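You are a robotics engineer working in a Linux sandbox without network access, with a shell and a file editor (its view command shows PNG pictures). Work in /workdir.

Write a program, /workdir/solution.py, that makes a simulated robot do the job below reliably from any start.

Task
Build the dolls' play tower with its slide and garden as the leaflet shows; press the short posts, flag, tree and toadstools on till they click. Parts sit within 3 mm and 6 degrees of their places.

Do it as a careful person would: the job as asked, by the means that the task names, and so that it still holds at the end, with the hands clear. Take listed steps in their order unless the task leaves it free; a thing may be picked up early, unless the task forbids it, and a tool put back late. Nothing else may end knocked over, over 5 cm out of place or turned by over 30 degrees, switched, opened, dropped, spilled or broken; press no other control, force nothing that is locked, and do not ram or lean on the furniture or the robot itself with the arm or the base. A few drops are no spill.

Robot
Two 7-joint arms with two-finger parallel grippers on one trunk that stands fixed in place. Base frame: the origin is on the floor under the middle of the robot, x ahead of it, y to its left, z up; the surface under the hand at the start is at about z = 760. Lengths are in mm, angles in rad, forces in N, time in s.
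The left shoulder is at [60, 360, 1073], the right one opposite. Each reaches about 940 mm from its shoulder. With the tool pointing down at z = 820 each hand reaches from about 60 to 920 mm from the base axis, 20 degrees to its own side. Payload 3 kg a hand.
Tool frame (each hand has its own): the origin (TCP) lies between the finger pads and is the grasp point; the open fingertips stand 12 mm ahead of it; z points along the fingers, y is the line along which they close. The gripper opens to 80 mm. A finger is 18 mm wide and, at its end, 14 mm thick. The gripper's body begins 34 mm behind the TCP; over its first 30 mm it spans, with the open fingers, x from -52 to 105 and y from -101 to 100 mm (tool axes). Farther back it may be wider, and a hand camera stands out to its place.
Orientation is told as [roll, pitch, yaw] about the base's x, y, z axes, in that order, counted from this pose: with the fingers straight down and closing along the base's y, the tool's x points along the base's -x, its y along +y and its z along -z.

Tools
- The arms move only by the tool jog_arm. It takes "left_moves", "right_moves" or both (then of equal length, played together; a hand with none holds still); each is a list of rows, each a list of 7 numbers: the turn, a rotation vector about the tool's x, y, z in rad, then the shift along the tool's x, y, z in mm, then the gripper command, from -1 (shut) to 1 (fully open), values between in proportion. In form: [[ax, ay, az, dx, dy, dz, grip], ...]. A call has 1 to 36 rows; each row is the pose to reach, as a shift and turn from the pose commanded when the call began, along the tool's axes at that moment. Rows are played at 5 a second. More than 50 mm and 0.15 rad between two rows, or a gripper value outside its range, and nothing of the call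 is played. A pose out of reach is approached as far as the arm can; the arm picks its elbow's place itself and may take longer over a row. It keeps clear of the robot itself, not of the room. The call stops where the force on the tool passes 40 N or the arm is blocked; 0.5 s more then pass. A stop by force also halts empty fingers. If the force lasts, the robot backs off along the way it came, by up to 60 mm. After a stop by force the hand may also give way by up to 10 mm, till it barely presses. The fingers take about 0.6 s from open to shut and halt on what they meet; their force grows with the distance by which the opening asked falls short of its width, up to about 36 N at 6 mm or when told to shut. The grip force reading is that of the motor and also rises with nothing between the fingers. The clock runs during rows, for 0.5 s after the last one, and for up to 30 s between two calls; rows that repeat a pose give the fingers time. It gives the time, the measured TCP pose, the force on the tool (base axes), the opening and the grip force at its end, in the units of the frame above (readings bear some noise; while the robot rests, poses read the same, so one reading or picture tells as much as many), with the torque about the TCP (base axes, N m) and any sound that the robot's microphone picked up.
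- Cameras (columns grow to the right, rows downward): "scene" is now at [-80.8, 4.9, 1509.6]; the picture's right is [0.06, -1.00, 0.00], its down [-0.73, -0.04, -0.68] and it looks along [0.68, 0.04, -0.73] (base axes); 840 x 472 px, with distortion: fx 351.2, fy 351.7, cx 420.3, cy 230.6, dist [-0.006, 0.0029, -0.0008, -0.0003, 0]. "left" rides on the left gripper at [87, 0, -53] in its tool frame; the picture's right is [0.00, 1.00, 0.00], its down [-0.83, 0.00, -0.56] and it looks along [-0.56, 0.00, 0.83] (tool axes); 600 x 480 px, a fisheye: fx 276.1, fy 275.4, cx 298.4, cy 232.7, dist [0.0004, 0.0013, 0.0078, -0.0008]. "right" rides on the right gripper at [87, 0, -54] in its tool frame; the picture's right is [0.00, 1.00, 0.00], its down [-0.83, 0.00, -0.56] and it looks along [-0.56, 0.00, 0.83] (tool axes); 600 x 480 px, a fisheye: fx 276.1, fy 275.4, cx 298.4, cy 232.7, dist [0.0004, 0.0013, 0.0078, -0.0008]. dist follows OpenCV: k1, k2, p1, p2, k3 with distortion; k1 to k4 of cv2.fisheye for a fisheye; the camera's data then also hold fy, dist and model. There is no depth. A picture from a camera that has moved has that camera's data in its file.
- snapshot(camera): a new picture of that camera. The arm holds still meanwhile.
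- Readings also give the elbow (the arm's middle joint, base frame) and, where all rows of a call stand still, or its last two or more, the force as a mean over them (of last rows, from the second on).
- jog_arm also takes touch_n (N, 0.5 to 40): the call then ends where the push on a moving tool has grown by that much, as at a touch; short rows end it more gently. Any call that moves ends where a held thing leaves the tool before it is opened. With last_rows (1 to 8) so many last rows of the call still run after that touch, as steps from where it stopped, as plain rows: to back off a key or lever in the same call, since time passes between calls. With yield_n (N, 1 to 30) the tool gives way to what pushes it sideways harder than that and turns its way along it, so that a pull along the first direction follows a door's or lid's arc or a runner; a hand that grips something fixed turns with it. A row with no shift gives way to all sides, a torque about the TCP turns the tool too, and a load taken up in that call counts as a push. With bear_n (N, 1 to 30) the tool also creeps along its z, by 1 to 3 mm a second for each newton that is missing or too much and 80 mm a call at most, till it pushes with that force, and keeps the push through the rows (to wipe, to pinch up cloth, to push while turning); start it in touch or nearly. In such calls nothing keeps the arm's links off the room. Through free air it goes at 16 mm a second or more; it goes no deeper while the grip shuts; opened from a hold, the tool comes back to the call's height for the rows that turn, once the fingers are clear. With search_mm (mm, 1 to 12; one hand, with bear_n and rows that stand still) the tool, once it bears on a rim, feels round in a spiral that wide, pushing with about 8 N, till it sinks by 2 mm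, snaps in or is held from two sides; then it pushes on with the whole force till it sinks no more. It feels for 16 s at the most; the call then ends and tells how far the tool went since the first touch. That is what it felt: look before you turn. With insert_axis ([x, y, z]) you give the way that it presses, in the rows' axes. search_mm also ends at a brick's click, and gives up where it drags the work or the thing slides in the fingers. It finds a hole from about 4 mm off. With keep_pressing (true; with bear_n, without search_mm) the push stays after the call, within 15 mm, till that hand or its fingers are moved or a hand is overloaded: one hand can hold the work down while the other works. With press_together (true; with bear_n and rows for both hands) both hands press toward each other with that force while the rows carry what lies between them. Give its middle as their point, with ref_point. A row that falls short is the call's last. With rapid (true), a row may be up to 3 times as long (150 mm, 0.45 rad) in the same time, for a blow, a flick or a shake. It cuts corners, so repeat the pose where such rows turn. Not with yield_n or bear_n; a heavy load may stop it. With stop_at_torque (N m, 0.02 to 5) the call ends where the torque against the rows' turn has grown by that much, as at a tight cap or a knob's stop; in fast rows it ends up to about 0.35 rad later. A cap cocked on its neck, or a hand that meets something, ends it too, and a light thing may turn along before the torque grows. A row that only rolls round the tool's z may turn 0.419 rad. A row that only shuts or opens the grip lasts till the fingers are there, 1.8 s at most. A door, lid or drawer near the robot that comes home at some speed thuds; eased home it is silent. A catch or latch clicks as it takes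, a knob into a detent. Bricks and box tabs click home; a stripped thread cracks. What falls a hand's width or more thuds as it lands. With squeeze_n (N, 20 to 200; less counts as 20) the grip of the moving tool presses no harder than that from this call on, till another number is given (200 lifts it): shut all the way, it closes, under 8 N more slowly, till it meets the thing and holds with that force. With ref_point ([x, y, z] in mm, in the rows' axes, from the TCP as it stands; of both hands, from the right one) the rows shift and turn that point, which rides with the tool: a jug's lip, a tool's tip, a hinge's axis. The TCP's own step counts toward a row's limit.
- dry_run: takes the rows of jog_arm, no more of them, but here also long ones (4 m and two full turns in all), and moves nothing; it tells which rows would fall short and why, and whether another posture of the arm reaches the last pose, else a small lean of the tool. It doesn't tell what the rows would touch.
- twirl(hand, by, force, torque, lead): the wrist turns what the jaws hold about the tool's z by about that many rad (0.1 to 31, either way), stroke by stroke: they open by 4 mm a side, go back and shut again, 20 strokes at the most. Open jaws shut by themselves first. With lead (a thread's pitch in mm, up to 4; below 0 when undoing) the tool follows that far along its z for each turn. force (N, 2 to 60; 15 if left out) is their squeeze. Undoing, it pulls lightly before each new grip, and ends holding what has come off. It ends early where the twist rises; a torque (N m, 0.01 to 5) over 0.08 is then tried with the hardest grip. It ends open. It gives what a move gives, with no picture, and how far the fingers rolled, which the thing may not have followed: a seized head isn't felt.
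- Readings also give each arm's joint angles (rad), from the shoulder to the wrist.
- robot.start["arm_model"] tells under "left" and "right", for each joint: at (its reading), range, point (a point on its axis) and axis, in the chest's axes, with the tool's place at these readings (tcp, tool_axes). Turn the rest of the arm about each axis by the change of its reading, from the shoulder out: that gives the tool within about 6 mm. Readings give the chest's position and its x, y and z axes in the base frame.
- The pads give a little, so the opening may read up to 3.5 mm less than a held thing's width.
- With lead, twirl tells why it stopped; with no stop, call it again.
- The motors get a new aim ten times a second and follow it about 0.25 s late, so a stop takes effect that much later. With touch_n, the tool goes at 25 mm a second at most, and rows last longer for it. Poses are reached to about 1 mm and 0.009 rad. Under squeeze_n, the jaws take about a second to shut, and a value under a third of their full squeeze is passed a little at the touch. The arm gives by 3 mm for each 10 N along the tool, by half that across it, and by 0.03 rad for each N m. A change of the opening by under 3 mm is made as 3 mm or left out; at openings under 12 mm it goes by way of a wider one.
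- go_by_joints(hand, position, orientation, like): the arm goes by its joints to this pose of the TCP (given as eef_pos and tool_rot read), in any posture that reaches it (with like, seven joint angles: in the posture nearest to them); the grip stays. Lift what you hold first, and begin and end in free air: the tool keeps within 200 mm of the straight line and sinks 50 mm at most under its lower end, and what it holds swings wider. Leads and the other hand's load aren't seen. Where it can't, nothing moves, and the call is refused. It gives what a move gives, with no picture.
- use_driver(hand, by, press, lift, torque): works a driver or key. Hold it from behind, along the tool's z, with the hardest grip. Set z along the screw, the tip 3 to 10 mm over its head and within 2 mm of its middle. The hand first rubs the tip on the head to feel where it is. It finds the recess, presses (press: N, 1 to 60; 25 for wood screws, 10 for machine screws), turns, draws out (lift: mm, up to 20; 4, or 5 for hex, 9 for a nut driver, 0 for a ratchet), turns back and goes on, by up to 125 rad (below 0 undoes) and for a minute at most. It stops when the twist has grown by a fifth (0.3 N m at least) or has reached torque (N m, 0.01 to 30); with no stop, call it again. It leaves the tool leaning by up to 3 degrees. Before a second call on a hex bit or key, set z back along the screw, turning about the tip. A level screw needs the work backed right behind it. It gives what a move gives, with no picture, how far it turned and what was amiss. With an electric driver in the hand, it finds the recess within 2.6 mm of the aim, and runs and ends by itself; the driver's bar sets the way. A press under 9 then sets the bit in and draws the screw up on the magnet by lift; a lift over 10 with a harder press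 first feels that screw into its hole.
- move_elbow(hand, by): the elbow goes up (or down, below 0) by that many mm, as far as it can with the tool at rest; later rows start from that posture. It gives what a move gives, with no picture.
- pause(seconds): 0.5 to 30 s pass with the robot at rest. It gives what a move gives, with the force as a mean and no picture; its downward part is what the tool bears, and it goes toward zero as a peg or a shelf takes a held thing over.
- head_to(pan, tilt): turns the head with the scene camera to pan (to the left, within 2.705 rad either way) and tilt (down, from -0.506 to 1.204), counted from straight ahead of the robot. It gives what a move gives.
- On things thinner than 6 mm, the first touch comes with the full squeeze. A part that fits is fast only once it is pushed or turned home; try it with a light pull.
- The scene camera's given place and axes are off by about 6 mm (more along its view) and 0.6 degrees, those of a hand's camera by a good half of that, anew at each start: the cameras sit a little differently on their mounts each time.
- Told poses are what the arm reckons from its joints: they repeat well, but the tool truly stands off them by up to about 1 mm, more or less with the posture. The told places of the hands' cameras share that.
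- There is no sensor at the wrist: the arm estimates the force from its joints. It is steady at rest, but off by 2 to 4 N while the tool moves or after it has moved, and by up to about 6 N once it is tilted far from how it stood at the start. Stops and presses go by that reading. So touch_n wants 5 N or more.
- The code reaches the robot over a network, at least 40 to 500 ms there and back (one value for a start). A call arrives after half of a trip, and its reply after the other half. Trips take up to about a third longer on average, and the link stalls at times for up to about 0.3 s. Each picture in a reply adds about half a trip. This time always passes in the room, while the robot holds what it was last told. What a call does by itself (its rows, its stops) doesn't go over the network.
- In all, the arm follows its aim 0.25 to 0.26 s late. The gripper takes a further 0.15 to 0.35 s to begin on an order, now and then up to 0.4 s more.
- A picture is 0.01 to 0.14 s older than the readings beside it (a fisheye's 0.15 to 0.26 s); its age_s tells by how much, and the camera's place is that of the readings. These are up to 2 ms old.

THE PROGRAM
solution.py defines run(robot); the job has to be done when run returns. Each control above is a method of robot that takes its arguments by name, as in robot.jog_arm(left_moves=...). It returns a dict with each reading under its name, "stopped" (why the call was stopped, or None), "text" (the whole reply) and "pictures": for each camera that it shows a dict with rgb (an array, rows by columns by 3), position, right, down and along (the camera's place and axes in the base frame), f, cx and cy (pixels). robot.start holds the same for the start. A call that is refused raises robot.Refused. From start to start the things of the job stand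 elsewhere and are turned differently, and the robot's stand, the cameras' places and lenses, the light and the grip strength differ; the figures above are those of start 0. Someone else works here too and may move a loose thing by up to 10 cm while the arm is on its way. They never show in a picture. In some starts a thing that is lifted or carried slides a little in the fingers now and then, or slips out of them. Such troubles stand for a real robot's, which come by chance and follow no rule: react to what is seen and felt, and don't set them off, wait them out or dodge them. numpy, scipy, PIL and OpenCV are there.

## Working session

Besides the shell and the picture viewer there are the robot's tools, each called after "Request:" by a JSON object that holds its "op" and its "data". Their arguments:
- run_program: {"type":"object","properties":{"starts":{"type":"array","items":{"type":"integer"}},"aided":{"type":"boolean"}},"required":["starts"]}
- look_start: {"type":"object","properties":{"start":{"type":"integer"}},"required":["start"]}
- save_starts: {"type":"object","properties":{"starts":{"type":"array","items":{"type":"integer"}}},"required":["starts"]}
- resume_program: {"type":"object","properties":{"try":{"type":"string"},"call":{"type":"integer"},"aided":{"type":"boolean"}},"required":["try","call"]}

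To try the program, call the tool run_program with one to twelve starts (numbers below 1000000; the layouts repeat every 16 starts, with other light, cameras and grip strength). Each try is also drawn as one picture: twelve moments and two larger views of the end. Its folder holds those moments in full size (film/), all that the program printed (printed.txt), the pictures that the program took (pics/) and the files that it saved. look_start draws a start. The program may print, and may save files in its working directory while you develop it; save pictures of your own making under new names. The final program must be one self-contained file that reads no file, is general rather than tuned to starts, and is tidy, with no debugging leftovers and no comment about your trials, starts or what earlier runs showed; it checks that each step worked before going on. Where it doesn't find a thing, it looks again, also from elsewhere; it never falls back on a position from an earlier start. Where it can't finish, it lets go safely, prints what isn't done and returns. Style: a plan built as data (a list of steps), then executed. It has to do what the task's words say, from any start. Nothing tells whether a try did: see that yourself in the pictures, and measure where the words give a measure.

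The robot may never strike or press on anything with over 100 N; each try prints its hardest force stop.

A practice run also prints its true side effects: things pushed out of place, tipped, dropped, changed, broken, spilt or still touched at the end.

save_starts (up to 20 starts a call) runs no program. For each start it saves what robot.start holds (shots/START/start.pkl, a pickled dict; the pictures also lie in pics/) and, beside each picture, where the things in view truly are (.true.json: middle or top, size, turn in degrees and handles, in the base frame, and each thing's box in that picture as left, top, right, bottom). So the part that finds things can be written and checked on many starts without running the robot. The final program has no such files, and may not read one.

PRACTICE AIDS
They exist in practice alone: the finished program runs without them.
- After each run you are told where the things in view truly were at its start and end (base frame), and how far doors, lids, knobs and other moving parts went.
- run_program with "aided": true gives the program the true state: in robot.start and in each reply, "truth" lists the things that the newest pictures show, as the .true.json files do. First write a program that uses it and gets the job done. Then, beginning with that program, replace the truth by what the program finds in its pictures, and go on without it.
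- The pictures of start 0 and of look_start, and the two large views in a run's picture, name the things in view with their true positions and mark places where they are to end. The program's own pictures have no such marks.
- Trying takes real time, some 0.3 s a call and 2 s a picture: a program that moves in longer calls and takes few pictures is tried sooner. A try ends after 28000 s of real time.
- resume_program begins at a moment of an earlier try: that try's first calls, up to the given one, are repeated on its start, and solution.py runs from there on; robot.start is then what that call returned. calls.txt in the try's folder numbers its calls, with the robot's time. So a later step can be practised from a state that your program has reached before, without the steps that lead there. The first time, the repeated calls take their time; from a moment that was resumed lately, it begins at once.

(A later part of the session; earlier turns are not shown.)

```bash
cd /workdir; cat src/c_vision.py
```

```text
# ---------------------------------------------------------------------------
# Pictures and fitting outlines to them
# ---------------------------------------------------------------------------

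# Each colour's ranges of hue (degrees) and saturation.
COLOURS = {
    "red": [(-10, 13, 0.45, 2), (-5, 8, 0.3, 2)], "brown": [(13, 30, 0.3, 0.74), (13, 48, 0.46, 0.72)],
    "yellow": [(32, 60, 0.6, 2)], "sand": [(18, 62, 0.14, 2)], "lawn": [(71, 115, 0.3, 2)], "leaf": [(99, 150, 0.23, 2)],
    "teal": [(160, 204, 0.28, 2)], "blue": [(200, 236, 0.3, 2)], "purple": [(244, 294, 0.2, 2)],
    "magenta": [(298, 344, 0.26, 2)], "pink": [(-32, 14, 0.16, 0.56)],
}


def ramp(values, middle, width):
    return np.clip((values - middle) / width + 0.5, 0, 1)


def told_pose(picture):
    """The camera's pose as the robot tells it."""
    left, _, right = np.linalg.svd(np.array([picture["right"], picture["down"], picture["along"]], float).T)
    pose = shift(*picture["position"])
    pose[:3, :3] = left @ right
    return pose


def white_balance(picture):
    """The gains that make the white palm at the picture's foot look white."""
    palm = np.median(np.asarray(picture["rgb"])[-40:-10, 200:-200, :3].reshape(-1, 3), axis=0) + 1
    return (palm.mean() / palm).astype(np.float32)


class View:
    """A hand camera's picture with its lens, its pose, and how likely each pixel has a colour."""

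    def __init__(self, picture, arm):
        self.arm, self.told = arm, told_pose(picture)
        self.focal = np.array([picture["f"], picture.get("fy", picture["f"])], float)
        self.centre = np.array([picture["cx"], picture["cy"]], float)
        self.dist = np.array(picture.get("dist", np.zeros(4)), float)
        rgb = np.asarray(picture["rgb"], np.float32)[..., :3] / 255
        self.size = np.array(rgb.shape[1::-1])
        self.rgb = rgb * arm.white_balance
        self.hsv = cv2.cvtColor(cv2.GaussianBlur(self.rgb, (0, 0), 0.7), cv2.COLOR_RGB2HSV)
        self.maps = {}

    @property
    def pose(self):
        return self.told @ self.arm.mount

    def _bend(self, angle):
        square = angle * angle
        k = self.dist
        return 1 + square * (k[0] + square * (k[1] + square * (k[2] + square * k[3])))

    def pixels(self, points):
        """Where points in the camera's frame show."""
        off = np.hypot(points[..., :1], points[..., 1:2]) + 1e-9
        angle = np.arctan2(off, points[..., 2:])
        return points[..., :2] / off * angle * self._bend(np.minimum(angle, 1.3)) * self.focal + self.centre

    def rays(self, pixels):
        """The directions in the camera's frame that show at these pixels."""
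        flat = (pixels - self.centre) / self.focal
        bent = np.linalg.norm(flat, axis=-1, keepdims=True) + 1e-9
        angle = bent
        for _ in range(5):
            angle = bent / self._bend(angle)
        return np.concatenate([flat / bent * np.sin(angle), np.cos(angle)], -1)

    def shows(self, pixels, margin=4):
        inside = ((pixels > margin) & (pixels < self.size - 1 - margin)).all(-1)
        return inside & (np.linalg.norm((pixels - self.centre) / self.focal, axis=-1) < 1.05)

    @cached_property
    def coarse_rays(self):
        """The directions in the base frame that show at every fourth pixel."""
        return self.rays(np.mgrid[:self.size[1]:4, :self.size[0]:4][::-1].transpose(1, 2, 0) + 1.5) @ self.pose[:3, :3].T

    def depths(self, shape, pose):
        """How far away a shape at a pose is along the coarse rays; infinite where they miss it."""
        eye, rays = apply(inverse(pose), self.pose[:3, 3]), self.coarse_rays @ pose[:3, :3]
        near = np.linalg.norm(np.cross(rays, shape.middle - eye), axis=-1) < shape.radius
        depths = np.full(near.shape, np.inf, np.float32)
        depths[near] = shape.entry(eye, rays[near])
        return depths

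    def enlarged(self, coarse):
        return cv2.resize(coarse.astype(np.float32), tuple(map(int, self.size)))

    @cached_property
    def open_part(self):
        """1 where the picture shows the room, 0 outside the lens's circle and on the hand."""
        return self.enlarged(np.isinf(self.depths(self.hand, self.tool)) & self.shows(self.pixels(self.coarse_rays @ self.pose[:3, :3])))

    def likely(self, colour):
        if colour not in self.maps:
            hue, saturation, value = cv2.split(self.hsv)
            if colour in COLOURS:
                chance = ramp(value, 0.08, 0.06) * np.maximum.reduce([
                    ramp(-np.abs(wrap(hue - (first + last) / 2, 360)), (first - last) / 2, 6)
                    * ramp(saturation, least, 0.1) * ramp(-saturation, -most, 0.1) for first, last, least, most in COLOURS[colour]])
                if colour == "leaf":
                    apples = cv2.dilate(self.likely("red"), np.ones((3, 3))) * cv2.dilate(chance, np.ones((9, 9)))
                    chance = np.minimum(chance + apples, 1)
            elif colour == "white":
                chance = ramp(-saturation, -0.19, 0.1) * ramp(value, 0.28, 0.1)
            elif colour == "bright":
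                palest = np.clip(0.75 * cv2.blur(saturation, (41, 41)), 0.19, 0.28)
                white = ramp(palest - saturation, 0, 0.08) * ramp(value, 0.22, 0.1)
                nearby = cv2.blur(value * white, (9, 9)) / (cv2.blur(white, (9, 9)) + 1e-3)
                chance = white * ramp(value / (nearby + 1e-3), 0.89, 0.12)
            else:
                chance = ramp(-value / (cv2.blur(value, (41, 41)) + 1e-3), -0.55, 0.3)
            self.maps[colour] = chance.astype(np.float32)
        return self.maps[colour]

    @cached_property
    def bare(self):
        """How likely each pixel shows the table, a tray or the plate."""
        return np.maximum.reduce([self.likely(colour) for colour in ("white", "sand", "lawn")])

    def single_out_white(self):
        """From now on, white counts only on narrow things that are lighter than what lies round them."""
        grey = cv2.GaussianBlur(self.rgb.min(2), (0, 0), 0.7)
        lighter = cv2.morphologyEx(grey, cv2.MORPH_TOPHAT, np.ones((27, 27))) / (grey + 1e-3)
        self.maps["bright"] = self.likely("bright") * ramp(lighter, 0.12, 0.08)


def sample(image, pixels):
    """The image's values at a two-dimensional array of pixels."""
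    return cv2.remap(image, pixels.astype(np.float32), None, cv2.INTER_LINEAR)


@dataclass
class Edges:
    """Outline points of a model and the picture's edges that were found beside them."""
    points: np.ndarray
    normals: np.ndarray
    weights: np.ndarray
    focal: float
    sought: float = 0.0       # the length of the outline in view
    filled: float = 0.0       # of that, with the colour on its inside
    blind: float = 0.0        # of that, with the colour on both sides

    def misses(self, pose):
        """By how many pixels the points miss their edges, with the model at this pose in the camera's frame."""
        return (unit(apply(pose, self.points)) * self.normals).sum(1) * self.focal


def find_edges(view, shape, colour, pose, reach, blockers=()):
    """Seeks the rim of a colour within reach (pixels) of the outline of a shape at a pose in the camera's frame."""
    points, tangents, outward = shape.outline(inverse(pose)[:3, 3])
    seen = apply(pose, points)
    tangents, outward = tangents @ pose[:3, :3].T, outward @ pose[:3, :3].T
    depth, rays = np.linalg.norm(seen, axis=1), unit(seen)
    pixels = view.pixels(seen)
    keep = view.shows(pixels)
    for other, other_pose in blockers:
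        back = inverse(other_pose)
        for side in (-0.008, 0.008):
            keep[keep] = other.entry(back[:3, 3], (rays + side * outward)[keep] @ back[:3, :3].T) > depth[keep] - 1
    if not keep.any():
        return Edges(np.zeros((0, 3)), np.zeros((0, 3)), np.zeros(0), view.focal[0])
    points, tangents, outward, depth, rays, pixels = (a[keep] for a in (points, tangents, outward, depth, rays, pixels))
    lengths = np.minimum(np.linalg.norm(np.cross(rays, tangents), axis=1) / depth * view.focal[0], 3)
    across = unit(view.pixels(rays + 0.002 * outward) - pixels)

    pad = 9
    offsets = np.arange(-int(2 * reach) - pad, int(2 * reach) + pad + 1) / 2
    lines = pixels[:, None] + across[:, None] * offsets[:, None]
    likely = sample(view.likely(colour), lines)
    summed = np.cumsum(likely, axis=1)
    spots = np.arange(pad, len(offsets) - pad)
    drop = (summed[:, spots - 1] - summed[:, spots - 5] - summed[:, spots + 4] + summed[:, spots]) / 4
    best = np.argmax(drop * (1 - 0.4 * (offsets[spots] / reach) ** 2), axis=1)
    row = np.arange(len(points))
    found = drop[row, best] > 0.35
    spot = spots[best]

    colours = sample(view.rgb, lines)[row[:, None], spot[:, None] + np.arange(-7, 8)]
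    contrast = unit(colours[:, 2:5].mean(1) - colours[:, 10:13].mean(1))
    profile = (colours * contrast[:, None]).sum(2)
    slope = profile[:, :-4] + profile[:, 1:-3] - profile[:, 3:-1] - profile[:, 4:]
    peak = np.argmax(slope[:, 1:-1], axis=1) + 1
    before, at, after = (slope[row, peak + k] for k in (-1, 0, 1))
    found &= (at >= before) & (at >= after) & (at > 0.02)
    fine = 0.5 * (before - after) / np.minimum(before - 2 * at + after, -1e-6)
    offset = offsets[spot] + (peak - 5 + np.clip(fine, -1, 1)) / 2

    normals = unit(np.cross(view.rays(pixels + across * offset[:, None]), tangents))
    normals *= np.sign((normals * outward).sum(1))[:, None]
    filled = likely[:, (offsets > -3.2) & (offsets < -0.7)].max(1) > 0.5
    blind = ~found & (likely[:, np.abs(offsets) < 2.7].min(1) > 0.5)
    return Edges(points[found], normals[found], lengths[found], view.focal[0], lengths.sum(), lengths @ filled, lengths @ blind)


@dataclass
class Fit:
    values: np.ndarray
    matched: float            # the length of the outline that lies on an edge
    sought: float             # the length of the outline in view
    share: float              # the matched part of the outline, leaving out where no edge could show
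    filled: float             # the part of the outline with the colour on its inside
    against: Callable         # gives, for other values, the matched length that they would clearly miss

    @property
    def good(self):
        return self.share > 0.45 and self.filled > 0.6

    @property
    def sure(self):
        return self.share > 0.65 and self.filled > 0.78

    @property
    def score(self):
        return self.matched * self.share * self.filled


def fit(sights, poses_at, sigmas, reaches=(8, 4, 2), start=None, swell=0.25):
    """Finds the values that lay outlines best on the pictures' edges.

    sights lists (view, shape, colour, blockers); poses_at(values) gives each sight's pose in its camera's
    frame; sigmas tell how far from 0 each value is expected, and swell by how many pixels the whole outline
    may look larger or smaller than it is.
    """
    sigmas = np.append(sigmas, swell)
    values = np.zeros(len(sigmas)) if start is None else np.append(start, 0.0)
    for reach in reaches:
        edges = [find_edges(view, shape, colour, pose, reach, blockers)
                 for (view, shape, colour, blockers), pose in zip(sights, poses_at(values[:-1]))]
        lengths = np.concatenate([e.weights for e in edges])

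        def misses(at):
            return np.concatenate([e.misses(pose) for e, pose in zip(edges, poses_at(at[:-1]))]) + at[-1]

        now = misses(values)
        slopes = np.column_stack([(misses(values + 1e-5 * step) - now) / 1e-5 for step in np.eye(len(values))])
        change = np.zeros(len(values))
        for scale in np.geomspace(reach / 1.5, max(reach / 5, 0.4), 6):
            weights = 0.3 * lengths / (1 + ((now + slopes @ change) / scale) ** 2) ** 2
            stiffness = slopes.T @ (slopes * weights[:, None]) + np.diag(sigmas ** -2)
            change = -np.linalg.solve(stiffness, slopes.T @ (weights * now) + values / sigmas ** 2)
        values = values + change
    on_edge = lengths * (np.abs(misses(values)) < 1.2)
    sought, filled, blind = np.sum([(e.sought, e.filled, e.blind) for e in edges], axis=0)
    return Fit(values[:-1], on_edge.sum(), sought, on_edge.sum() / max(sought - blind, 0.6 * sought, 1), filled / max(sought, 1),
               lambda other: on_edge @ (np.abs(misses(np.append(other, values[-1]))) > 3))


def level_grid(step):
    """Points at z = 0 all over the part of the table that the arms may reach."""
    return np.stack(np.meshgrid(np.arange(250, 1050, step), np.arange(-700, 700, step), 0.0, indexing="ij"), -1)[:, :, 0]


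def flat_guesses(views, kind, floor):
    """Lists (score, pose) where a large flat rectangle of the kind's colour may lie."""
    step, half = 5.0, kind.looks[0][0].high
    cells = level_grid(step) + UP * (floor + half[2])
    votes, voters = 0, 0.1
    for view in views:
        pixels = view.pixels(apply(inverse(view.pose), cells))
        shown = sample(view.open_part, pixels)
        votes += sample(view.likely(kind.colour) - 0.8 * view.bare, pixels) * shown
        voters += sample(view.bare, pixels) * shown
    span = np.arange(-46, 47) * step
    window = np.stack(np.meshgrid(span, span, 0.0, indexing="ij"), -1)[:, :, 0]
    yaws = np.arange(0, math.pi, 3 * DEG)
    scores = []
    for yaw in yaws:
        outside = (np.abs(apply(turn(z=-yaw), window)[..., :2]) - half[:2]).max(-1)
        within, band = outside < 0, (outside > 3) & (outside < 18)
        scores.append(cv2.filter2D(votes / voters, -1, within / within.sum() - band / band.sum(), borderType=cv2.BORDER_CONSTANT))
    best, best_yaw = np.max(scores, axis=0), yaws[np.argmax(scores, axis=0)]
    peaks = np.argwhere((best == cv2.dilate(best, np.ones((25, 25), np.uint8))) & (best > 0.15))
    return [(float(best[i, j]), shift(*cells[i, j, :2], floor) @ turn(z=best_yaw[i, j] + flip))
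            for i, j in peaks for flip in (0, math.pi)[:2 // kind.folds]]


def likely_cells(views, kind, cells, step):
    """Marks the cells of a level grid where the views show a patch of the kind's colour that is not too large."""
    radius = kind.solid.radius / step
    near, large = (np.ones((2 * int(size * radius) + 1,) * 2, np.uint8) for size in (0.45, 1.1))
    votes, voters = 0, 0
    for view in views:
        pixels = view.pixels(apply(inverse(view.pose), cells))
        shown = sample(view.open_part, pixels)
        patch = (sample(view.likely(kind.colour), pixels) * shown > 0.5).astype(np.uint8)
        votes = votes + cv2.dilate(cv2.morphologyEx(patch, cv2.MORPH_TOPHAT, large), near) * shown
        voters = voters + shown
    return votes > np.maximum(0.6 * voters, 0.5)


def outline_scores(views, kind, pose, offsets, width):
    """How well the kind's outline parts its colour from the rest, at a pose shifted by each of the offsets."""
    shape = kind.looks[0][0]
    total, weight = 0, 0.3
    for view in views:
        in_camera = inverse(view.pose) @ pose
        shifts = offsets @ view.pose[:3, :3]
        middles = apply(in_camera, shape.middle) + shifts
        shown = sample(view.open_part, view.pixels(middles)[None])[0]
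        points, _, outward = shape.outline(inverse(in_camera)[:3, 3], 30)
        if not shown.any() or not len(points):
            continue
        aside = outward * max(width, 1.5 * np.linalg.norm(middles[0]) / view.focal[0])
        pixels = view.pixels((apply(in_camera, np.vstack([points - aside, points + aside])) + shifts[:, None]).astype(np.float32))
        inner, outer = np.hsplit(sample(view.likely(kind.colour), pixels), 2)
        open_part = sample(view.open_part, pixels[:, len(points):])
        total = total + ((inner - outer) * open_part).mean(1) * shown
        weight = weight + open_part.mean(1) * shown
    return total / weight + np.zeros(len(offsets))


def guesses(views, kind, rest, floor, allowed):
    """Lists (score, pose) where the kind may lie in a resting pose; floor and allowed are functions of points."""
    middle = apply(rest, kind.looks[0][0].middle)
    step = float(np.clip(kind.solid.radius / 16, 2.5, 8))
    cells = level_grid(step)
    cells[..., 2] = floor(cells) + middle[2]
    cells = cells[likely_cells(views, kind, cells, step) & allowed(cells)]
    folds = kind.folds if lean(rest) < 0.1 else 1
    yaws = np.arange(0, 2 * math.pi / folds, min(1.8 * step / kind.solid.radius, 0.3)) if folds else [0.0]
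    tiles = np.unique(cells[:, :2] // (14 * step), axis=0, return_inverse=True)[1].ravel()
    found = []
    for tile in np.unique(tiles):
        spots = cells[tiles == tile]
        for yaw in yaws:
            pose = shift(*spots.mean(0)) @ turn(z=yaw) @ shift(*-middle) @ rest
            offsets = spots - spots.mean(0)
            scores = outline_scores(views, kind, pose, offsets, step)
            found.append((float(scores.max()), shift(*offsets[scores.argmax()]) @ pose))
    return found


def guesses_at(views, kind, spot):
    """Lists (score, pose) for the kind in every attitude, with its middle near a spot."""
    shape = kind.looks[0][0]
    step = max(shape.radius / 8, 2.5)
    offsets = np.array(list(product(range(-2, 3), repeat=3))) * step
    found = []
    for attitude in kind.attitudes:
        pose = shift(*spot) @ attitude @ shift(*-shape.surface.mean(0))
        scores = outline_scores(views, kind, pose, offsets, step)
        found.append((float(scores.max()), shift(*offsets[scores.argmax()]) @ pose))
    return found
```

```bash
cd /workdir; cat src/d_arm.py
```

```text
# ---------------------------------------------------------------------------
# The arms
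# ---------------------------------------------------------------------------

FULL_OPENING = 80.0
WRIST_BACK, WRIST_OFFSET = 207.0, 88.0
UPPER_ARM, FOREARM = 326.6, 392.8
SHORTEST_STRETCH, LONGEST_STRETCH = 220.0, 708.0
SPIN_RANGE = (-201 * DEG, 112 * DEG)
LEAST_BEND = 45 * DEG         # between the fingers and the line from the shoulder to the wrist
GREATEST_SWIVEL = 28 * DEG    # of the elbow from its highest place
PARKED_HAND, PARKED_FOREARM = (380, 520), (170, 400)      # ahead and to the arm's own side
ARM_GAP = 270.0               # from the wrist to the other arm's parked forearm
GIVE = 0.55                   # mm for each newton
GUARD = 9.0                   # the force at which a move near things ends
TOUCHED, OVERLOADED, LEFT_THE_TOOL = "changed by as much as was asked", "passed its limit", "left the tool"


@cache
def hand_boxes(opening):
    """The hand as (lowest corner, highest corner) of boxes in the tool's frame, each mirrored in y; pads first."""
    inner = opening / 2
    return np.array([
        [(-9, inner, -7), (9, inner + 14, 12)],
        [(-10, inner + 1, -15), (10, inner + 19, -7)],
        [(-11, inner + 3, -34), (11, inner + 26, -15)],
        [(-22, -103, -75), (22, 103, -34)],
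        [(-32, -103, -112), (32, 103, -75)],
        [(-53, -17, -85), (-20, 17, -44)],
        [(75, -15, -88), (112, 15, -46)],
        [(20, -15, -105), (100, 15, -80)],
        [(-46, -90, -160), (46, 90, -112)],
        [(-48, -48, -270), (48, 48, -160)],
    ], np.float32)


# The dark pads as they show with the fingers wide open.
OPEN_PADS = [Shape([box((-9.3, 9.9), (side * 40.55, side * 49.1), (-5.5, 8.5))]) for side in (1, -1)]


def hand_in_view(opening):
    """The fingers and the palm, which hide a part of each picture."""
    pieces = [box(*corners.T) for corners in hand_boxes(opening)[:4]]
    return Shape(pieces + [piece * [1, -1, 1] for piece in pieces[:3]], 200)


class Trouble(Exception):
    """A move or a check that did not work."""


class Changed(Trouble):
    """Something is no longer where it was."""


class Arm:
    """One arm with its gripper and camera: what it can reach, and the calls that move it."""

    def __init__(self, robot, name):
        self.robot, self.name = robot, name
        self.side = 1 if name == "left" else -1
        self.shoulder = np.add(robot.start["chest position"], robot.start["arm_model"][name]["point"][1])
        self.clicks = 0
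        self._read(robot.start)
        self.opening = FULL_OPENING
        self.camera = inverse(self.pose) @ told_pose(robot.start["pictures"][name])
        self.mount = np.eye(4)
        self.white_balance = white_balance(robot.start["pictures"][name])
        self.failures = []        # the tool's poses at which something did not work

    def _read(self, reply):
        self.reply = reply
        self.pose = shift(*reply[f"{self.name}_eef_pos"])
        self.pose[:3, :3] = Rotation.from_euler("xyz", reply[f"{self.name}_tool_rot"]).as_matrix() @ FINGERS_DOWN[:3, :3]
        self.width = reply[f"{self.name}_width"]
        self.force = np.array(reply[f"{self.name}_ft_force"], float)
        self.elbow = np.array(reply[f"{self.name}_elbow"], float)
        self.clicks += any(sound in str(reply.get("heard")) for sound in ("snap", "click"))
        if reply.get("heard"):
            trace("heard", reply["heard"])

    def _inward(self, position, axis):
        """The direction across the tool's axis in which the wrist joins the forearm."""
        toward = self.shoulder - position + WRIST_BACK * axis
        return unit(toward - axis * (toward @ axis))

    def wrist(self, pose):
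        position, axis = pose[:3, 3], pose[:3, 2]
        return position - WRIST_BACK * axis + WRIST_OFFSET * self._inward(position, axis)

    def stretch(self, pose):
        return float(np.linalg.norm(self.wrist(pose) - self.shoulder))

    def spin(self, pose):
        """About the angle of the last joint, counted alike for both arms."""
        inward = self._inward(pose[:3, 3], pose[:3, 2])
        middle = sum(SPIN_RANGE) / 2
        return wrap(self.side * math.atan2(inward @ pose[:3, 1], inward @ pose[:3, 0]) - middle) + middle

    def posed(self, position, axis, spin):
        """The tool's pose with this position, direction and angle of the last joint."""
        inward = self._inward(position, axis)
        pose = shift(*position)
        pose[:3, :3] = np.column_stack([inward, np.cross(axis, inward), axis])
        return pose @ turn(z=-self.side * spin)

    def gap_to_other(self, pose):
        x, y, _ = apply(pose, -UP * WRIST_BACK)
        return math.dist((x, -self.side * y), PARKED_FOREARM)

    def reaches(self, pose):
        return (SHORTEST_STRETCH < self.stretch(pose) < LONGEST_STRETCH and SPIN_RANGE[0] < self.spin(pose) < SPIN_RANGE[1]
                and pose[:3, 2] @ unit(apply(pose, -UP * WRIST_BACK) - self.shoulder) < math.cos(LEAST_BEND)
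                and self.gap_to_other(pose) > ARM_GAP)

    def drawn_in(self, pose):
        """The pose, moved level toward the shoulder or away from it as far as is needed to reach it."""
        offset = self.wrist(pose) - self.shoulder
        least, most = (math.sqrt(max(span ** 2 - offset[2] ** 2, 0)) for span in (SHORTEST_STRETCH + 100, LONGEST_STRETCH - 2))
        return shift(*unit(offset[:2]) * np.clip(np.linalg.norm(offset[:2]), least, most) - offset[:2]) @ pose

    def forearm(self, pose):
        """Points along the forearm, from the wrist on, with the elbow up."""
        wrist = self.wrist(pose)
        span = np.linalg.norm(self.shoulder - wrist)
        along = (self.shoulder - wrist) / span
        cosine = min((FOREARM ** 2 + span ** 2 - UPPER_ARM ** 2) / (2 * FOREARM * span), 1)
        direction = cosine * along + 0.5 * math.sqrt(1 - cosine ** 2) * unit(UP - along * along[2])
        return wrist + np.outer([0, 70, 140, 210], direction)

    def between(self, start, goal, share):
        """The pose a share of the way from start to goal that keeps the last joint in its range."""
        spins = self.spin(start), self.spin(goal)
        if angle_between(start, goal) < 0.3 and abs(spins[1] - spins[0]) < math.pi:
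            return blend(start, goal, share)
        position, axis, spin = (a + (b - a) * share for a, b in ((start[:3, 3], goal[:3, 3]), (start[:3, 2], goal[:3, 2]), spins))
        return self.posed(position, unit(axis), spin)

    def through(self, waypoints, step, angle=0.14):
        """Poses through the waypoints, with the first of them, no farther apart than step and angle."""
        poses = waypoints[:1]
        for start, goal in zip(waypoints, waypoints[1:]):
            count, leg = math.ceil(max(distance(start, goal) / step, 1)), None
            while not leg or max(map(angle_between, leg, leg[1:])) > angle:
                leg = [self.between(start, goal, share) for share in np.linspace(0, 1, count + 1)]
                count += 1 + count // 8
            if distance(start, goal) > 0.01 or angle_between(start, goal) > 1e-4:
                poses += leg[1:]
        return poses

    def outlook(self, target, distance_off, spin, tilt):
        """The tool's pose from which the camera looks at the target, as nearly as the arm reaches."""
        toward = target - self.shoulder
        pose = turn(z=math.atan2(toward[1], toward[0]) + self.side * spin) @ turn(y=tilt) @ FINGERS_DOWN
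        pose[:3, 3] = target - apply(pose @ self.camera, UP * distance_off)
        return self.drawn_in(pose)

    def _rows(self, poses):
        steps = [inverse(self.pose) @ pose for pose in poses]
        return [[*map(float, rotation_vector(step)), *map(float, step[:3, 3]), self.opening / 40 - 1] for step in steps]

    def _order(self, control, **arguments):
        try:
            self._read(control(**arguments))
        except self.robot.Refused as refusal:
            raise Trouble(f"refused: {refusal}") from refusal

    def play(self, poses, **options):
        """Plays the poses as rows. Gives the reason if the arm stopped on the way."""
        for first in range(0, len(poses), 36):
            if first:
                self.expect(poses[first - 1])
            self._order(self.robot.jog_arm, **{f"{self.name}_moves": self._rows(poses[first:first + 36])}, **options)
            if self.reply["stopped"]:
                return self.reply["stopped"]
        return None

    def raise_elbow(self):
        """Brings an elbow that has sunk to one side up again, where the reach and the room are reckoned for it."""
        along = unit(self.wrist(self.pose) - self.shoulder)
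        out, up = (unit(way - along * (way @ along)) for way in (self.elbow - self.shoulder, UP))
        if out @ up < math.cos(GREATEST_SWIVEL):
            e0, p0 = self.elbow, self.pose; q0 = self.reply[f"{self.name}_joint angles"]  # dev
            self._order(self.robot.move_elbow, hand=self.name, by=300)
            trace("elbow", self.name, round(math.acos(out @ up) / DEG), e0.round(), self.elbow.round(), round(distance(p0, self.pose), 1), np.array(q0), np.array(self.reply[f"{self.name}_joint angles"]))

    def path(self, waypoints, step):
        """Rows through the waypoints, easing round each."""
        poses = []
        for start, goal in zip([self.pose] + waypoints, waypoints):
            leg = self.through([start, goal], step)[1:]
            poses += leg + leg[-1:]
        return poses + waypoints[-1:]

    def expect(self, goal):
        if distance(self.pose, goal) > 10 or angle_between(self.pose, goal) > 0.07:
            trace("short", distance(self.pose, goal), angle_between(self.pose, goal), self.reply["text"][-300:])
            raise Trouble("the arm fell short")

    def move(self, waypoints, step):
        stopped = self.play(self.path(waypoints, step))
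        if stopped:
            raise Trouble(stopped)
        self.expect(waypoints[-1])

    def touch(self, poses, force):
        """Plays the poses till the force has grown by so much. Tells whether it has."""
        stopped = self.play(poses, touch_n=force)
        if stopped and TOUCHED not in stopped and OVERLOADED not in stopped:
            raise Trouble(stopped)
        return bool(stopped)

    def ease(self, waypoints, step=20.0):
        """Moves near things, and gives up if something resists twice in the same place."""
        poses, touched = self.path(waypoints, step), []
        while self.touch(poses, GUARD) and distance(self.pose, waypoints[-1]) > 2:
            trace("touched", round(distance(waypoints[-1], self.pose), 1), self.force)
            if len(touched) > 2 or any(distance(place, self.pose) < 2 for place in touched):
                raise Trouble("the hand met something")
            touched.append(self.pose)
            poses = poses[min(range(len(poses)), key=lambda k: distance(poses[k], self.pose)):]
        self.expect(waypoints[-1])

    def push(self, way, force):
        """Goes slowly along a vector till the force has grown by so much. Tells whether it has."""
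        return self.touch(self.path([shift(*way) @ self.pose], 1.0), force)

    def press(self, force):
        """Presses down from a touch, a little toward the shoulder, since the arm gives way outward under load."""
        inward = unit((self.shoulder - self.pose[:3, 3]) * [1, 1, 0])
        missing = max(force - max(self.force[2], 0), 5)
        start, way = self.pose, (0.15 * inward - UP) * (GIVE * missing + 3)
        if not self.push(way, missing):
            # Rows count from the pose that was asked, which now lies beyond the one that the hand has.
            self.play([shift(*(self.pose - start)[:3, 3] - way) @ self.pose])

    def grip(self, opening):
        self.opening = float(np.clip(opening, 0, FULL_OPENING))
        self.play([self.pose] * 2)

    def look(self):
        view = View(self.robot.snapshot(camera=self.name)["pictures"][self.name], self)
        self.pose = view.tool = view.told @ inverse(self.camera)
        view.hand = hand_in_view(self.width)
        return view
```

```bash
cd /workdir; cat src/e_table.py
```

```text
# ---------------------------------------------------------------------------
# What lies on the table, as far as the pictures have shown it
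# ---------------------------------------------------------------------------

# How far a thing may be expected from its pose: shifts along x, y, z and turns about them.
LYING = (6, 6, 1.0, 0.003, 0.003, 0.12)
SEATED = (1, 1, 4, 0.02, 0.02, 0.05)
ANYHOW = (6, 6, 6, 0.15, 0.15, 0.15)


@dataclass(eq=False)
class Thing:
    kind: Kind
    pose: np.ndarray
    doubt: float = 6.0        # how far off the pose may be
    step: Step = None         # the step that built it in
    clicked: bool = False
    lost: bool = False
    laid_out: bool = False    # whether a hand has laid it where it is
    searches: int = 0
    missed_from: list = field(default_factory=list)   # the camera's places from which it did not show as expected

    def miss(self, view):
        """Takes it for lost, unless a view from the same place has raised that alarm before. Tells whether it does."""
        eye = view.pose[:3, 3]
        self.lost = all(np.linalg.norm(eye - other) > 30 for other in self.missed_from)
        self.missed_from.append(eye)
        return self.lost

    @property
    def middle(self):
        return apply(self.pose, self.kind.solid.middle)

    def outside(self, points):
        """How far the points lie beside the thing's outline on the table; below 0 within it."""
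        return (np.abs(apply(inverse(self.pose), points)[..., :2]) - self.kind.solid.high[:2]).max(-1)


def varied(kind, pose, values):
    """The pose, shifted and turned about the kind's middle along the axes in which it is given."""
    middle = apply(pose, kind.solid.middle)
    return shift(*middle) @ nudge(values) @ shift(*-middle) @ pose


def offset_between(kind, pose, other):
    """The distance and the angle between two poses of a kind, leaving out the turns that do not change it."""
    gap = float(np.linalg.norm(apply(pose, kind.solid.middle) - apply(other, kind.solid.middle)))
    if not kind.folds:
        return gap, lean(inverse(pose) @ other)
    return gap, min(angle_between(pose @ alike, other) for alike in kind.turns)


def aligned(kind, pose, like):
    """Of the poses in which the kind looks the same as at pose, the one that is turned most nearly as like is."""
    if kind.folds:
        return min((pose @ alike for alike in kind.turns), key=lambda option: angle_between(option, like))
    between = inverse(pose) @ like
    return pose @ turn(z=math.atan2(between[1, 0] - between[0, 1], between[0, 0] + between[1, 1]))


def rivals(kind, scored, most):
    """The best of the (score, pose) guesses that are turned unlike each other."""
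    scored, chosen = sorted(scored, key=lambda guess: -guess[0]), []
    for score, pose in scored:
        if len(chosen) == most or chosen and score < 0.6 * scored[0][0]:
            break
        if all(offset_between(kind, pose, rival)[1] > 0.45 for rival in chosen):
            chosen.append(pose)
    return chosen


class Table:
    def __init__(self):
        self.height = 760.0
        self.plate = None
        self.trays, self.parts = [], []
        self.clutter = np.zeros((0, 3), np.float32)
        self.bare_spots, self.holders = [], []

    @property
    def things(self):
        return self.parts + [self.plate] * (self.plate is not None)

    def level(self, pose):
        """The pose that lies flat on the table where the given one does."""
        return shift(*pose[:2, 3], self.height) @ turn(z=heading(pose))

    def floor(self, points):
        """The height of the table, tray or plate under the points."""
        heights = np.full(points.shape[:-1], self.height)
        for tray in self.trays:
            heights[tray.outside(points) < 0] = self.height + TRAY_FLOOR
        if self.plate:
            heights[self.plate.outside(points) < 0] = self.height + PLATE_TOP
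        return heights

    def beyond_work(self, points):
        """How far the points lie beside or behind the trays and the plate, where other people's things stand."""
        bases = self.trays + [self.plate] * (self.plate is not None)
        if not bases:
            return np.full(points.shape[:-1], 200.0)
        gaps = np.min([base.outside(points) for base in bases], axis=0)
        front = min(apply(base.pose, base.kind.solid.corners)[:, 0].min() for base in bases)
        return np.minimum(gaps, points[..., 0] - front)

    def map_clutter(self, views):
        """Keeps the points near the work that stand on the table and through which no view shows a bare surface."""
        grid = level_grid(8.0)[:, :, None] + np.outer(self.height + np.arange(16, 270, 8.0), UP)
        beyond = self.beyond_work(grid[:, :, 0])
        nearby = (beyond > 8) & (beyond < 140)
        points = grid[nearby]
        hidden, bare = np.zeros(points.shape[:2]), np.zeros(points.shape[:2], bool)
        for view in views:
            pixels = view.pixels(apply(inverse(view.pose), points))
            shown = sample(view.open_part, pixels) > 0.9
            clear = sample(cv2.blur(view.bare, (7, 7)), pixels) > 0.85
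            bare |= shown & clear
            hidden += shown & ~clear
        filled = np.zeros(grid.shape[:3], bool)
        filled[nearby] = ~bare & (hidden >= 3)
        lumps = ndimage.label(ndimage.binary_dilation(filled), np.ones((3, 3, 3)))[0]
        self.clutter = grid[filled & np.isin(lumps, lumps[:, :, :3])].astype(np.float32)

    def map_bare_spots(self, views):
        """Keeps places in front of the work where the table is bare all round."""
        grid = level_grid(8.0) + UP * self.height
        votes, voters = 0, 0.5
        for view in views:
            pixels = view.pixels(apply(inverse(view.pose), grid))
            shown = sample(view.open_part, pixels) > 0.9
            votes, voters = votes + shown * sample(view.likely("white"), pixels), voters + shown
        bare = ndimage.binary_erosion(votes / voters > 0.6, np.ones((17, 17)), border_value=1)
        spots = grid[::7, ::7][bare[::7, ::7]]
        self.bare_spots = spots[(self.beyond_work(spots) < 0) & (np.abs(spots[:, 1]) < 330)]

    def obstacles(self, without=(), ahead=()):
        """Points all over the things that the hand and its load must keep clear of, once the steps ahead are done."""
        clouds = [apply(thing.pose, thing.kind.solid.surface) for thing in self.parts if thing not in without]
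        clouds += [apply(self.seat(step), step.kind.solid.surface) for step in ahead]
        if self.plate:
            clouds.append(apply(self.plate.pose, PLATE.solid.surface[PLATE.solid.surface[:, 2] > PLATE_TOP + 1]))
        clouds += [apply(tray.pose, TRAY_RIM.surface) for tray in self.trays]
        clouds += [apply(pose, kind.holder.surface) for kind, pose in self.holders]
        return np.vstack(clouds + [[0, 0, 0]]).astype(np.float32)

    def blockers(self, view, kind, pose, without=None):
        """The hand and the things that may hide a part of the kind at this pose, in the camera's frame."""
        to_camera = inverse(view.pose)
        target = apply(to_camera @ pose, kind.solid.middle)
        found = [(view.hand, to_camera @ view.tool)] + [(kind.screen, to_camera @ pose)] * (kind.screen is not None)
        for thing in self.parts:
            middle, radius = apply(to_camera, thing.middle), thing.kind.solid.radius
            along = np.clip(middle @ unit(target), 0, np.linalg.norm(target))
            if thing is not without and np.linalg.norm(middle - along * unit(target)) < radius + kind.solid.radius:
                found.append((thing.kind.solid, to_camera @ thing.pose))
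        return found

    def sights(self, views, kind, pose, without=None):
        """What there is to fit of a kind at about this pose; the posts that are fast in the plate count as a part of it."""
        looks = [(shape, colour, without) for shape, colour in kind.looks]
        if kind is PLATE:
            looks.append((PLATE_HOLES, "dark", None))
            looks += [(part.step.shape, part.kind.colour, part) for part in self.parts if part.step and part.kind is SHORT_POST]
        return [(view, shape, colour, self.blockers(view, kind, pose, itself)) for view in views for shape, colour, itself in looks]

    def fitted(self, views, kind, pose, sigmas=LYING, reaches=(6, 3, 2), without=None):
        """The pose near the given one that the views show, and how well they do."""
        sights = self.sights(views, kind, pose, without)
        to_cameras = [inverse(sight[0].pose) for sight in sights]

        def poses_at(values):
            moved = varied(kind, pose, values)
            return [to_camera @ moved for to_camera in to_cameras]

        result = fit(sights, poses_at, sigmas, reaches)
        return varied(kind, pose, result.values), result

    def overlaps(self, kind, pose, without=None, leeway=0.03):
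        """Whether a kind at this pose would be in the same place as a known thing."""
        points = apply(pose, kind.solid.surface[::5])
        middle = apply(pose, kind.solid.middle)
        for thing in self.trays if kind is TRAY else self.parts:
            apart = np.linalg.norm(thing.middle - middle)
            if thing is without or thing.lost or apart > thing.kind.solid.radius + kind.solid.radius:
                continue
            within = (thing.kind.solid.gap(apply(inverse(thing.pose), points)) < -1).mean()
            if apart < 10 or within > (0.03 if thing.kind.colour == kind.colour else leeway):
                return True
        return False

    def search(self, views, kind, allowed=None, rest=None, without=None):
        """Yields the poses at which the views show the kind at rest, best guess first; allowed picks the places to try."""
        if kind in (TRAY, PLATE):
            found, reaches = flat_guesses(views, kind, self.height), (16, 10, 5, 3, 2)
        else:
            found, reaches = guesses(views, kind, shift(z=kind.raised) if rest is None else rest, self.floor, allowed), (8, 5, 3, 2)
        found.sort(key=lambda guess: -guess[0])
        for _ in range(10):
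            if not found or found[0][0] < 0.15:
                return
            place = apply(found[0][1], kind.solid.middle)
            here = [np.linalg.norm(apply(pose, kind.solid.middle) - place) < 0.6 * kind.solid.radius for _, pose in found]
            fits = [self.fitted(views, kind, pose, reaches=reaches, without=without)
                    for pose in rivals(kind, list(compress(found, here)), 4)]
            found = [guess for guess, near in zip(found, here) if not near]
            pose, result = max(fits, key=lambda pair: pair[1].score)
            shows = result.share > 0.3 if kind in (TRAY, PLATE) else result.good and result.filled > 0.7
            if shows and result.matched > 25 and not self.overlaps(kind, pose, without):
                yield pose, result

    def free_depths(self, view, thing):
        """How far off a lost thing would show in each direction of a view: up to other parts, but not before like ones."""
        depths = np.full(view.coarse_rays.shape[:2], 2000, np.float32)
        for part in self.parts:
            if not part.lost:
                reached = view.depths(part.kind.solid, part.pose)
                depths = np.minimum(depths, np.where(np.isfinite(reached) & (part.kind.colour == thing.kind.colour), 0, reached))
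        return view.enlarged(cv2.erode(depths, np.ones((2, 2))))

    def clues(self, views, thing, place):
        """Lists the spots round a place where the views show the colour of a lost part, the likeliest first."""
        radius = thing.kind.looks[0][0].radius
        step = float(np.clip(radius / 8, 4, 8))
        cells = level_grid(step)
        allowed = around(place, 240)(cells) & (self.beyond_work(cells) < 110)
        grid = cells[:, :, None] + np.outer(self.height + np.arange(4, 240, step), UP)
        points, votes, voters = grid[allowed], 0, 0
        for view in views:
            local = apply(inverse(view.pose), points)
            pixels = view.pixels(local)
            shown = sample(view.open_part, pixels) * (np.linalg.norm(local, axis=-1) < sample(self.free_depths(view, thing), pixels))
            votes, voters = votes + shown * sample(cv2.dilate(view.likely(thing.kind.colour), None), pixels), voters + shown
        filled = np.zeros(grid.shape[:3], np.float32)
        filled[allowed] = (votes > 1.5) * (votes > 0.7 * voters) * votes * (points[..., 2] > self.floor(points) + 1)
        density = ndimage.gaussian_filter(filled, radius / 3 / step) - ndimage.gaussian_filter(filled, radius / step)
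        density /= 1 + np.linalg.norm((grid - thing.middle)[..., :2], axis=-1) / 300
        spots, evidence, weights = [], grid[filled > 0], filled[filled > 0]
        while len(spots) < 3 and density.max() > 0.01:
            spot = grid[np.unravel_index(density.argmax(), density.shape)]
            density[np.linalg.norm(grid - spot, axis=-1) < radius + 15] = 0
            for _ in range(3):
                spot = np.average(evidence, axis=0, weights=weights * (np.linalg.norm(evidence - spot, axis=1) < 1.2 * radius) + 1e-9)
            if all(np.linalg.norm(spot - other) > 15 for other in spots):
                spots.append(spot)
        return spots

    def locate(self, views, thing, spot):
        """Seeks a lost part at a spot, however it may be turned. Tells whether it was found."""
        kind, found, masked = thing.kind, [], [copy(view) for view in views]
        for view in masked:
            view.open_part = view.open_part * (self.free_depths(view, thing) > np.linalg.norm(spot - view.pose[:3, 3]))
        for pose in rivals(kind, guesses_at(masked, kind, spot), 10):
            for reaches in ((12, 8, 5), (5, 3, 2)):
                pose, result = self.fitted(views, kind, pose, ANYHOW, reaches, thing)
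            found.append((result.score, pose, result))
            rest, middle = kind.toppled(pose), apply(pose, kind.solid.middle)
            floor, base = self.floor(middle[None])[0], middle[2] - apply(rest, kind.solid.middle)[2]
            pose, result = self.fitted(views, kind, shift(*middle[:2], floor if base < floor + 4 else base) @ rest, without=thing)
            found.append((result.score * (1.3 if lean(pose) < 0.05 else 1.2), pose, result))
        trace("locate", kind.name, spot.round(), *[f"| {s:.0f} {p[:3, 3].round()} {lean(p) / DEG:.0f} {r.share:.2f} {r.filled:.2f}" for s, p, r in sorted(found, key=lambda o: -o[0])[:3]])
        _, pose, result = max(found, key=lambda option: option[0])
        return result.good and self.accept(thing, pose, result)

    def accept(self, thing, pose, result):
        """Takes the pose for a lost thing if enough of it shows and there is room for it. Tells whether that is so."""
        sunk = apply(pose, thing.kind.solid.corners)[:, 2].min() < self.height - 4
        crowded = thing is not self.plate and self.overlaps(thing.kind, pose, thing, 0.2 if result.sure else 0.03)
        if result.matched < 60 or sunk or crowded:
            return False
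        self.update(thing, pose, 3.0)
        return True

    def update(self, thing, pose, doubt):
        thing.doubt, thing.lost, thing.searches = doubt, False, 0
        if thing.kind.two_faced and pose[2, 2] < 0:
            pose = pose @ shift(z=thing.kind.solid.high[2]) @ turn(x=math.pi)
        if thing is self.plate:
            self.move_plate(pose)
        else:
            thing.pose = aligned(thing.kind, pose, thing.pose)

    def follow(self, view, thing):
        """Brings a thing's pose up to date from a view. Tells whether it is not where it was."""
        kind, sight = thing.kind, view.pose[:3, 3] - thing.middle
        doubt = 2 + sight @ sight / (60 * max(sight[2], 1))
        if doubt > 14:
            return False
        pose, result = self.fitted([view], kind, thing.pose, reaches=(10, 5, 3, 2), without=thing)
        if result.sought < (250 if thing is self.plate else 50):
            return False
        if not result.sure and result.filled < 0.75:
            rest = shift(*-thing.pose[:2, 3], -self.floor(thing.middle[None])[0]) @ thing.pose
            for other, better in islice(self.search([view], kind, around(thing.middle, 130), rest, thing), 1):
                if better.sure and better.share > result.share + 0.15 and thing.miss(view):
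                    trace("elsewhere", kind.name, (other - thing.pose)[:3, 3], round(result.share, 2), round(result.filled, 2), round(better.share, 2))
                    if result.filled < 0.45 and kind is not RAILING:
                        self.update(thing, other, doubt)
                        thing.lost = True
                    return True
        if not result.good:
            trace("unsure", kind.name, round(result.share, 2), round(result.filled, 2), round(result.sought), round(doubt))
            return result.filled < 0.45 and result.sought > 80 and doubt < 10 and thing.miss(view)
        gap, angle = offset_between(kind, thing.pose, pose)
        moved = gap > doubt + thing.doubt or (angle > 0.2 and result.sure)
        if moved:
            trace("moved", kind.name, (pose - thing.pose)[:3, 3], round(angle, 2), round(result.share, 2), round(doubt))
        if moved or doubt < 1.2 * thing.doubt:
            self.update(thing, pose, doubt)
        return moved

    def review(self, view, things):
        """Follows those of the things that are loose, and raises Changed if one of them has been moved."""
        moved = [thing.kind.name for thing in things if not (thing.step or thing.lost) and self.follow(view, thing)]
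        if moved:
            raise Changed(f"not where it was: {', '.join(moved)}")

    def seat(self, step):
        return self.plate.pose @ step.seat

    def sits(self, part, step):
        """Whether the part is in the step's seat. One that has clicked there is taken to be home."""
        seat = self.seat(step)
        x, y, z = part.middle - apply(seat, part.kind.solid.middle)
        gap, angle = offset_between(part.kind, part.pose, seat)
        near = gap < 12 if part.clicked else math.hypot(x, y) < 3.5 and -6 < z < 2.5 and angle < 0.1
        return part.kind is step.kind and not part.lost and near

    def blocks(self, part, step):
        """Whether a part lies where the step's part has to come down."""
        points = apply(inverse(self.seat(step)) @ part.pose, part.kind.solid.surface)
        return any(step.kind.solid.gap(points - UP * height).min() < 2 for height in (0, step.travel, 2 * step.travel))

    def depth(self, part):
        """How deep the part stands in one of its seats."""
        offsets = [(step, (part.pose - self.seat(step))[:3, 3]) for step in PLAN if step.kind is part.kind]
        return max([step.travel - z for step, (x, y, z) in offsets if math.hypot(x, y) < 6 and z > -6] + [0.0])

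    def free_spots(self, part):
        """Lists (cost, place) on the bare table where the part could be put, best first."""
        others = np.array([other.middle[:2] for other in self.parts if other is not part])
        found = [((max(170 - np.linalg.norm(others - spot[:2], axis=1).min(), 0) / 30) ** 2
                  + (np.linalg.norm(spot - self.plate.middle) / 300) ** 2, spot) for spot in self.bare_spots]
        return sorted(found, key=lambda pair: pair[0])

    def stands(self, part):
        """Lists (cost, pose, depth) where the part could be set aside upright, on the table or in a holder."""
        kind = part.kind
        if kind.stands:
            yaws = np.arange(0, 2 * math.pi / kind.folds, math.pi / 2) if kind.folds else [0]
            return [(cost, shift(*spot) @ turn(z=yaw), 0.0) for cost, spot in self.free_spots(part) for yaw in yaws][:20]
        return [(4.0, pose, HOLDER_DEPTH) for held, pose in self.holders
                if held is kind and all(other is part or distance(other.pose, pose) > 20 for other in self.parts)]

    def measure_tray(self, views, tray):
        """Brings a tray's pose up to date, with its holders."""
        pose, result = self.fitted(views, TRAY, self.level(tray.pose), reaches=(16, 8, 5, 3))
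        trace("tray", result.values.round(2), round(result.share, 2), round(result.matched))
        if result.share > 0.3:
            moved = self.level(pose) @ inverse(tray.pose)
            self.holders = [(kind, moved @ at if tray.outside(at[:3, 3]) < 0 else at) for kind, at in self.holders]
            tray.pose = self.level(pose)

    def move_plate(self, pose):
        """Takes a new pose of the plate, with what is built on it."""
        pose = self.level(pose)
        for part in self.parts:
            if part.step:
                part.pose = pose @ inverse(self.plate.pose) @ part.pose
        self.plate.pose = pose


def around(place, radius):
    return lambda points: np.linalg.norm(points[..., :2] - place[:2], axis=-1) < radius
```

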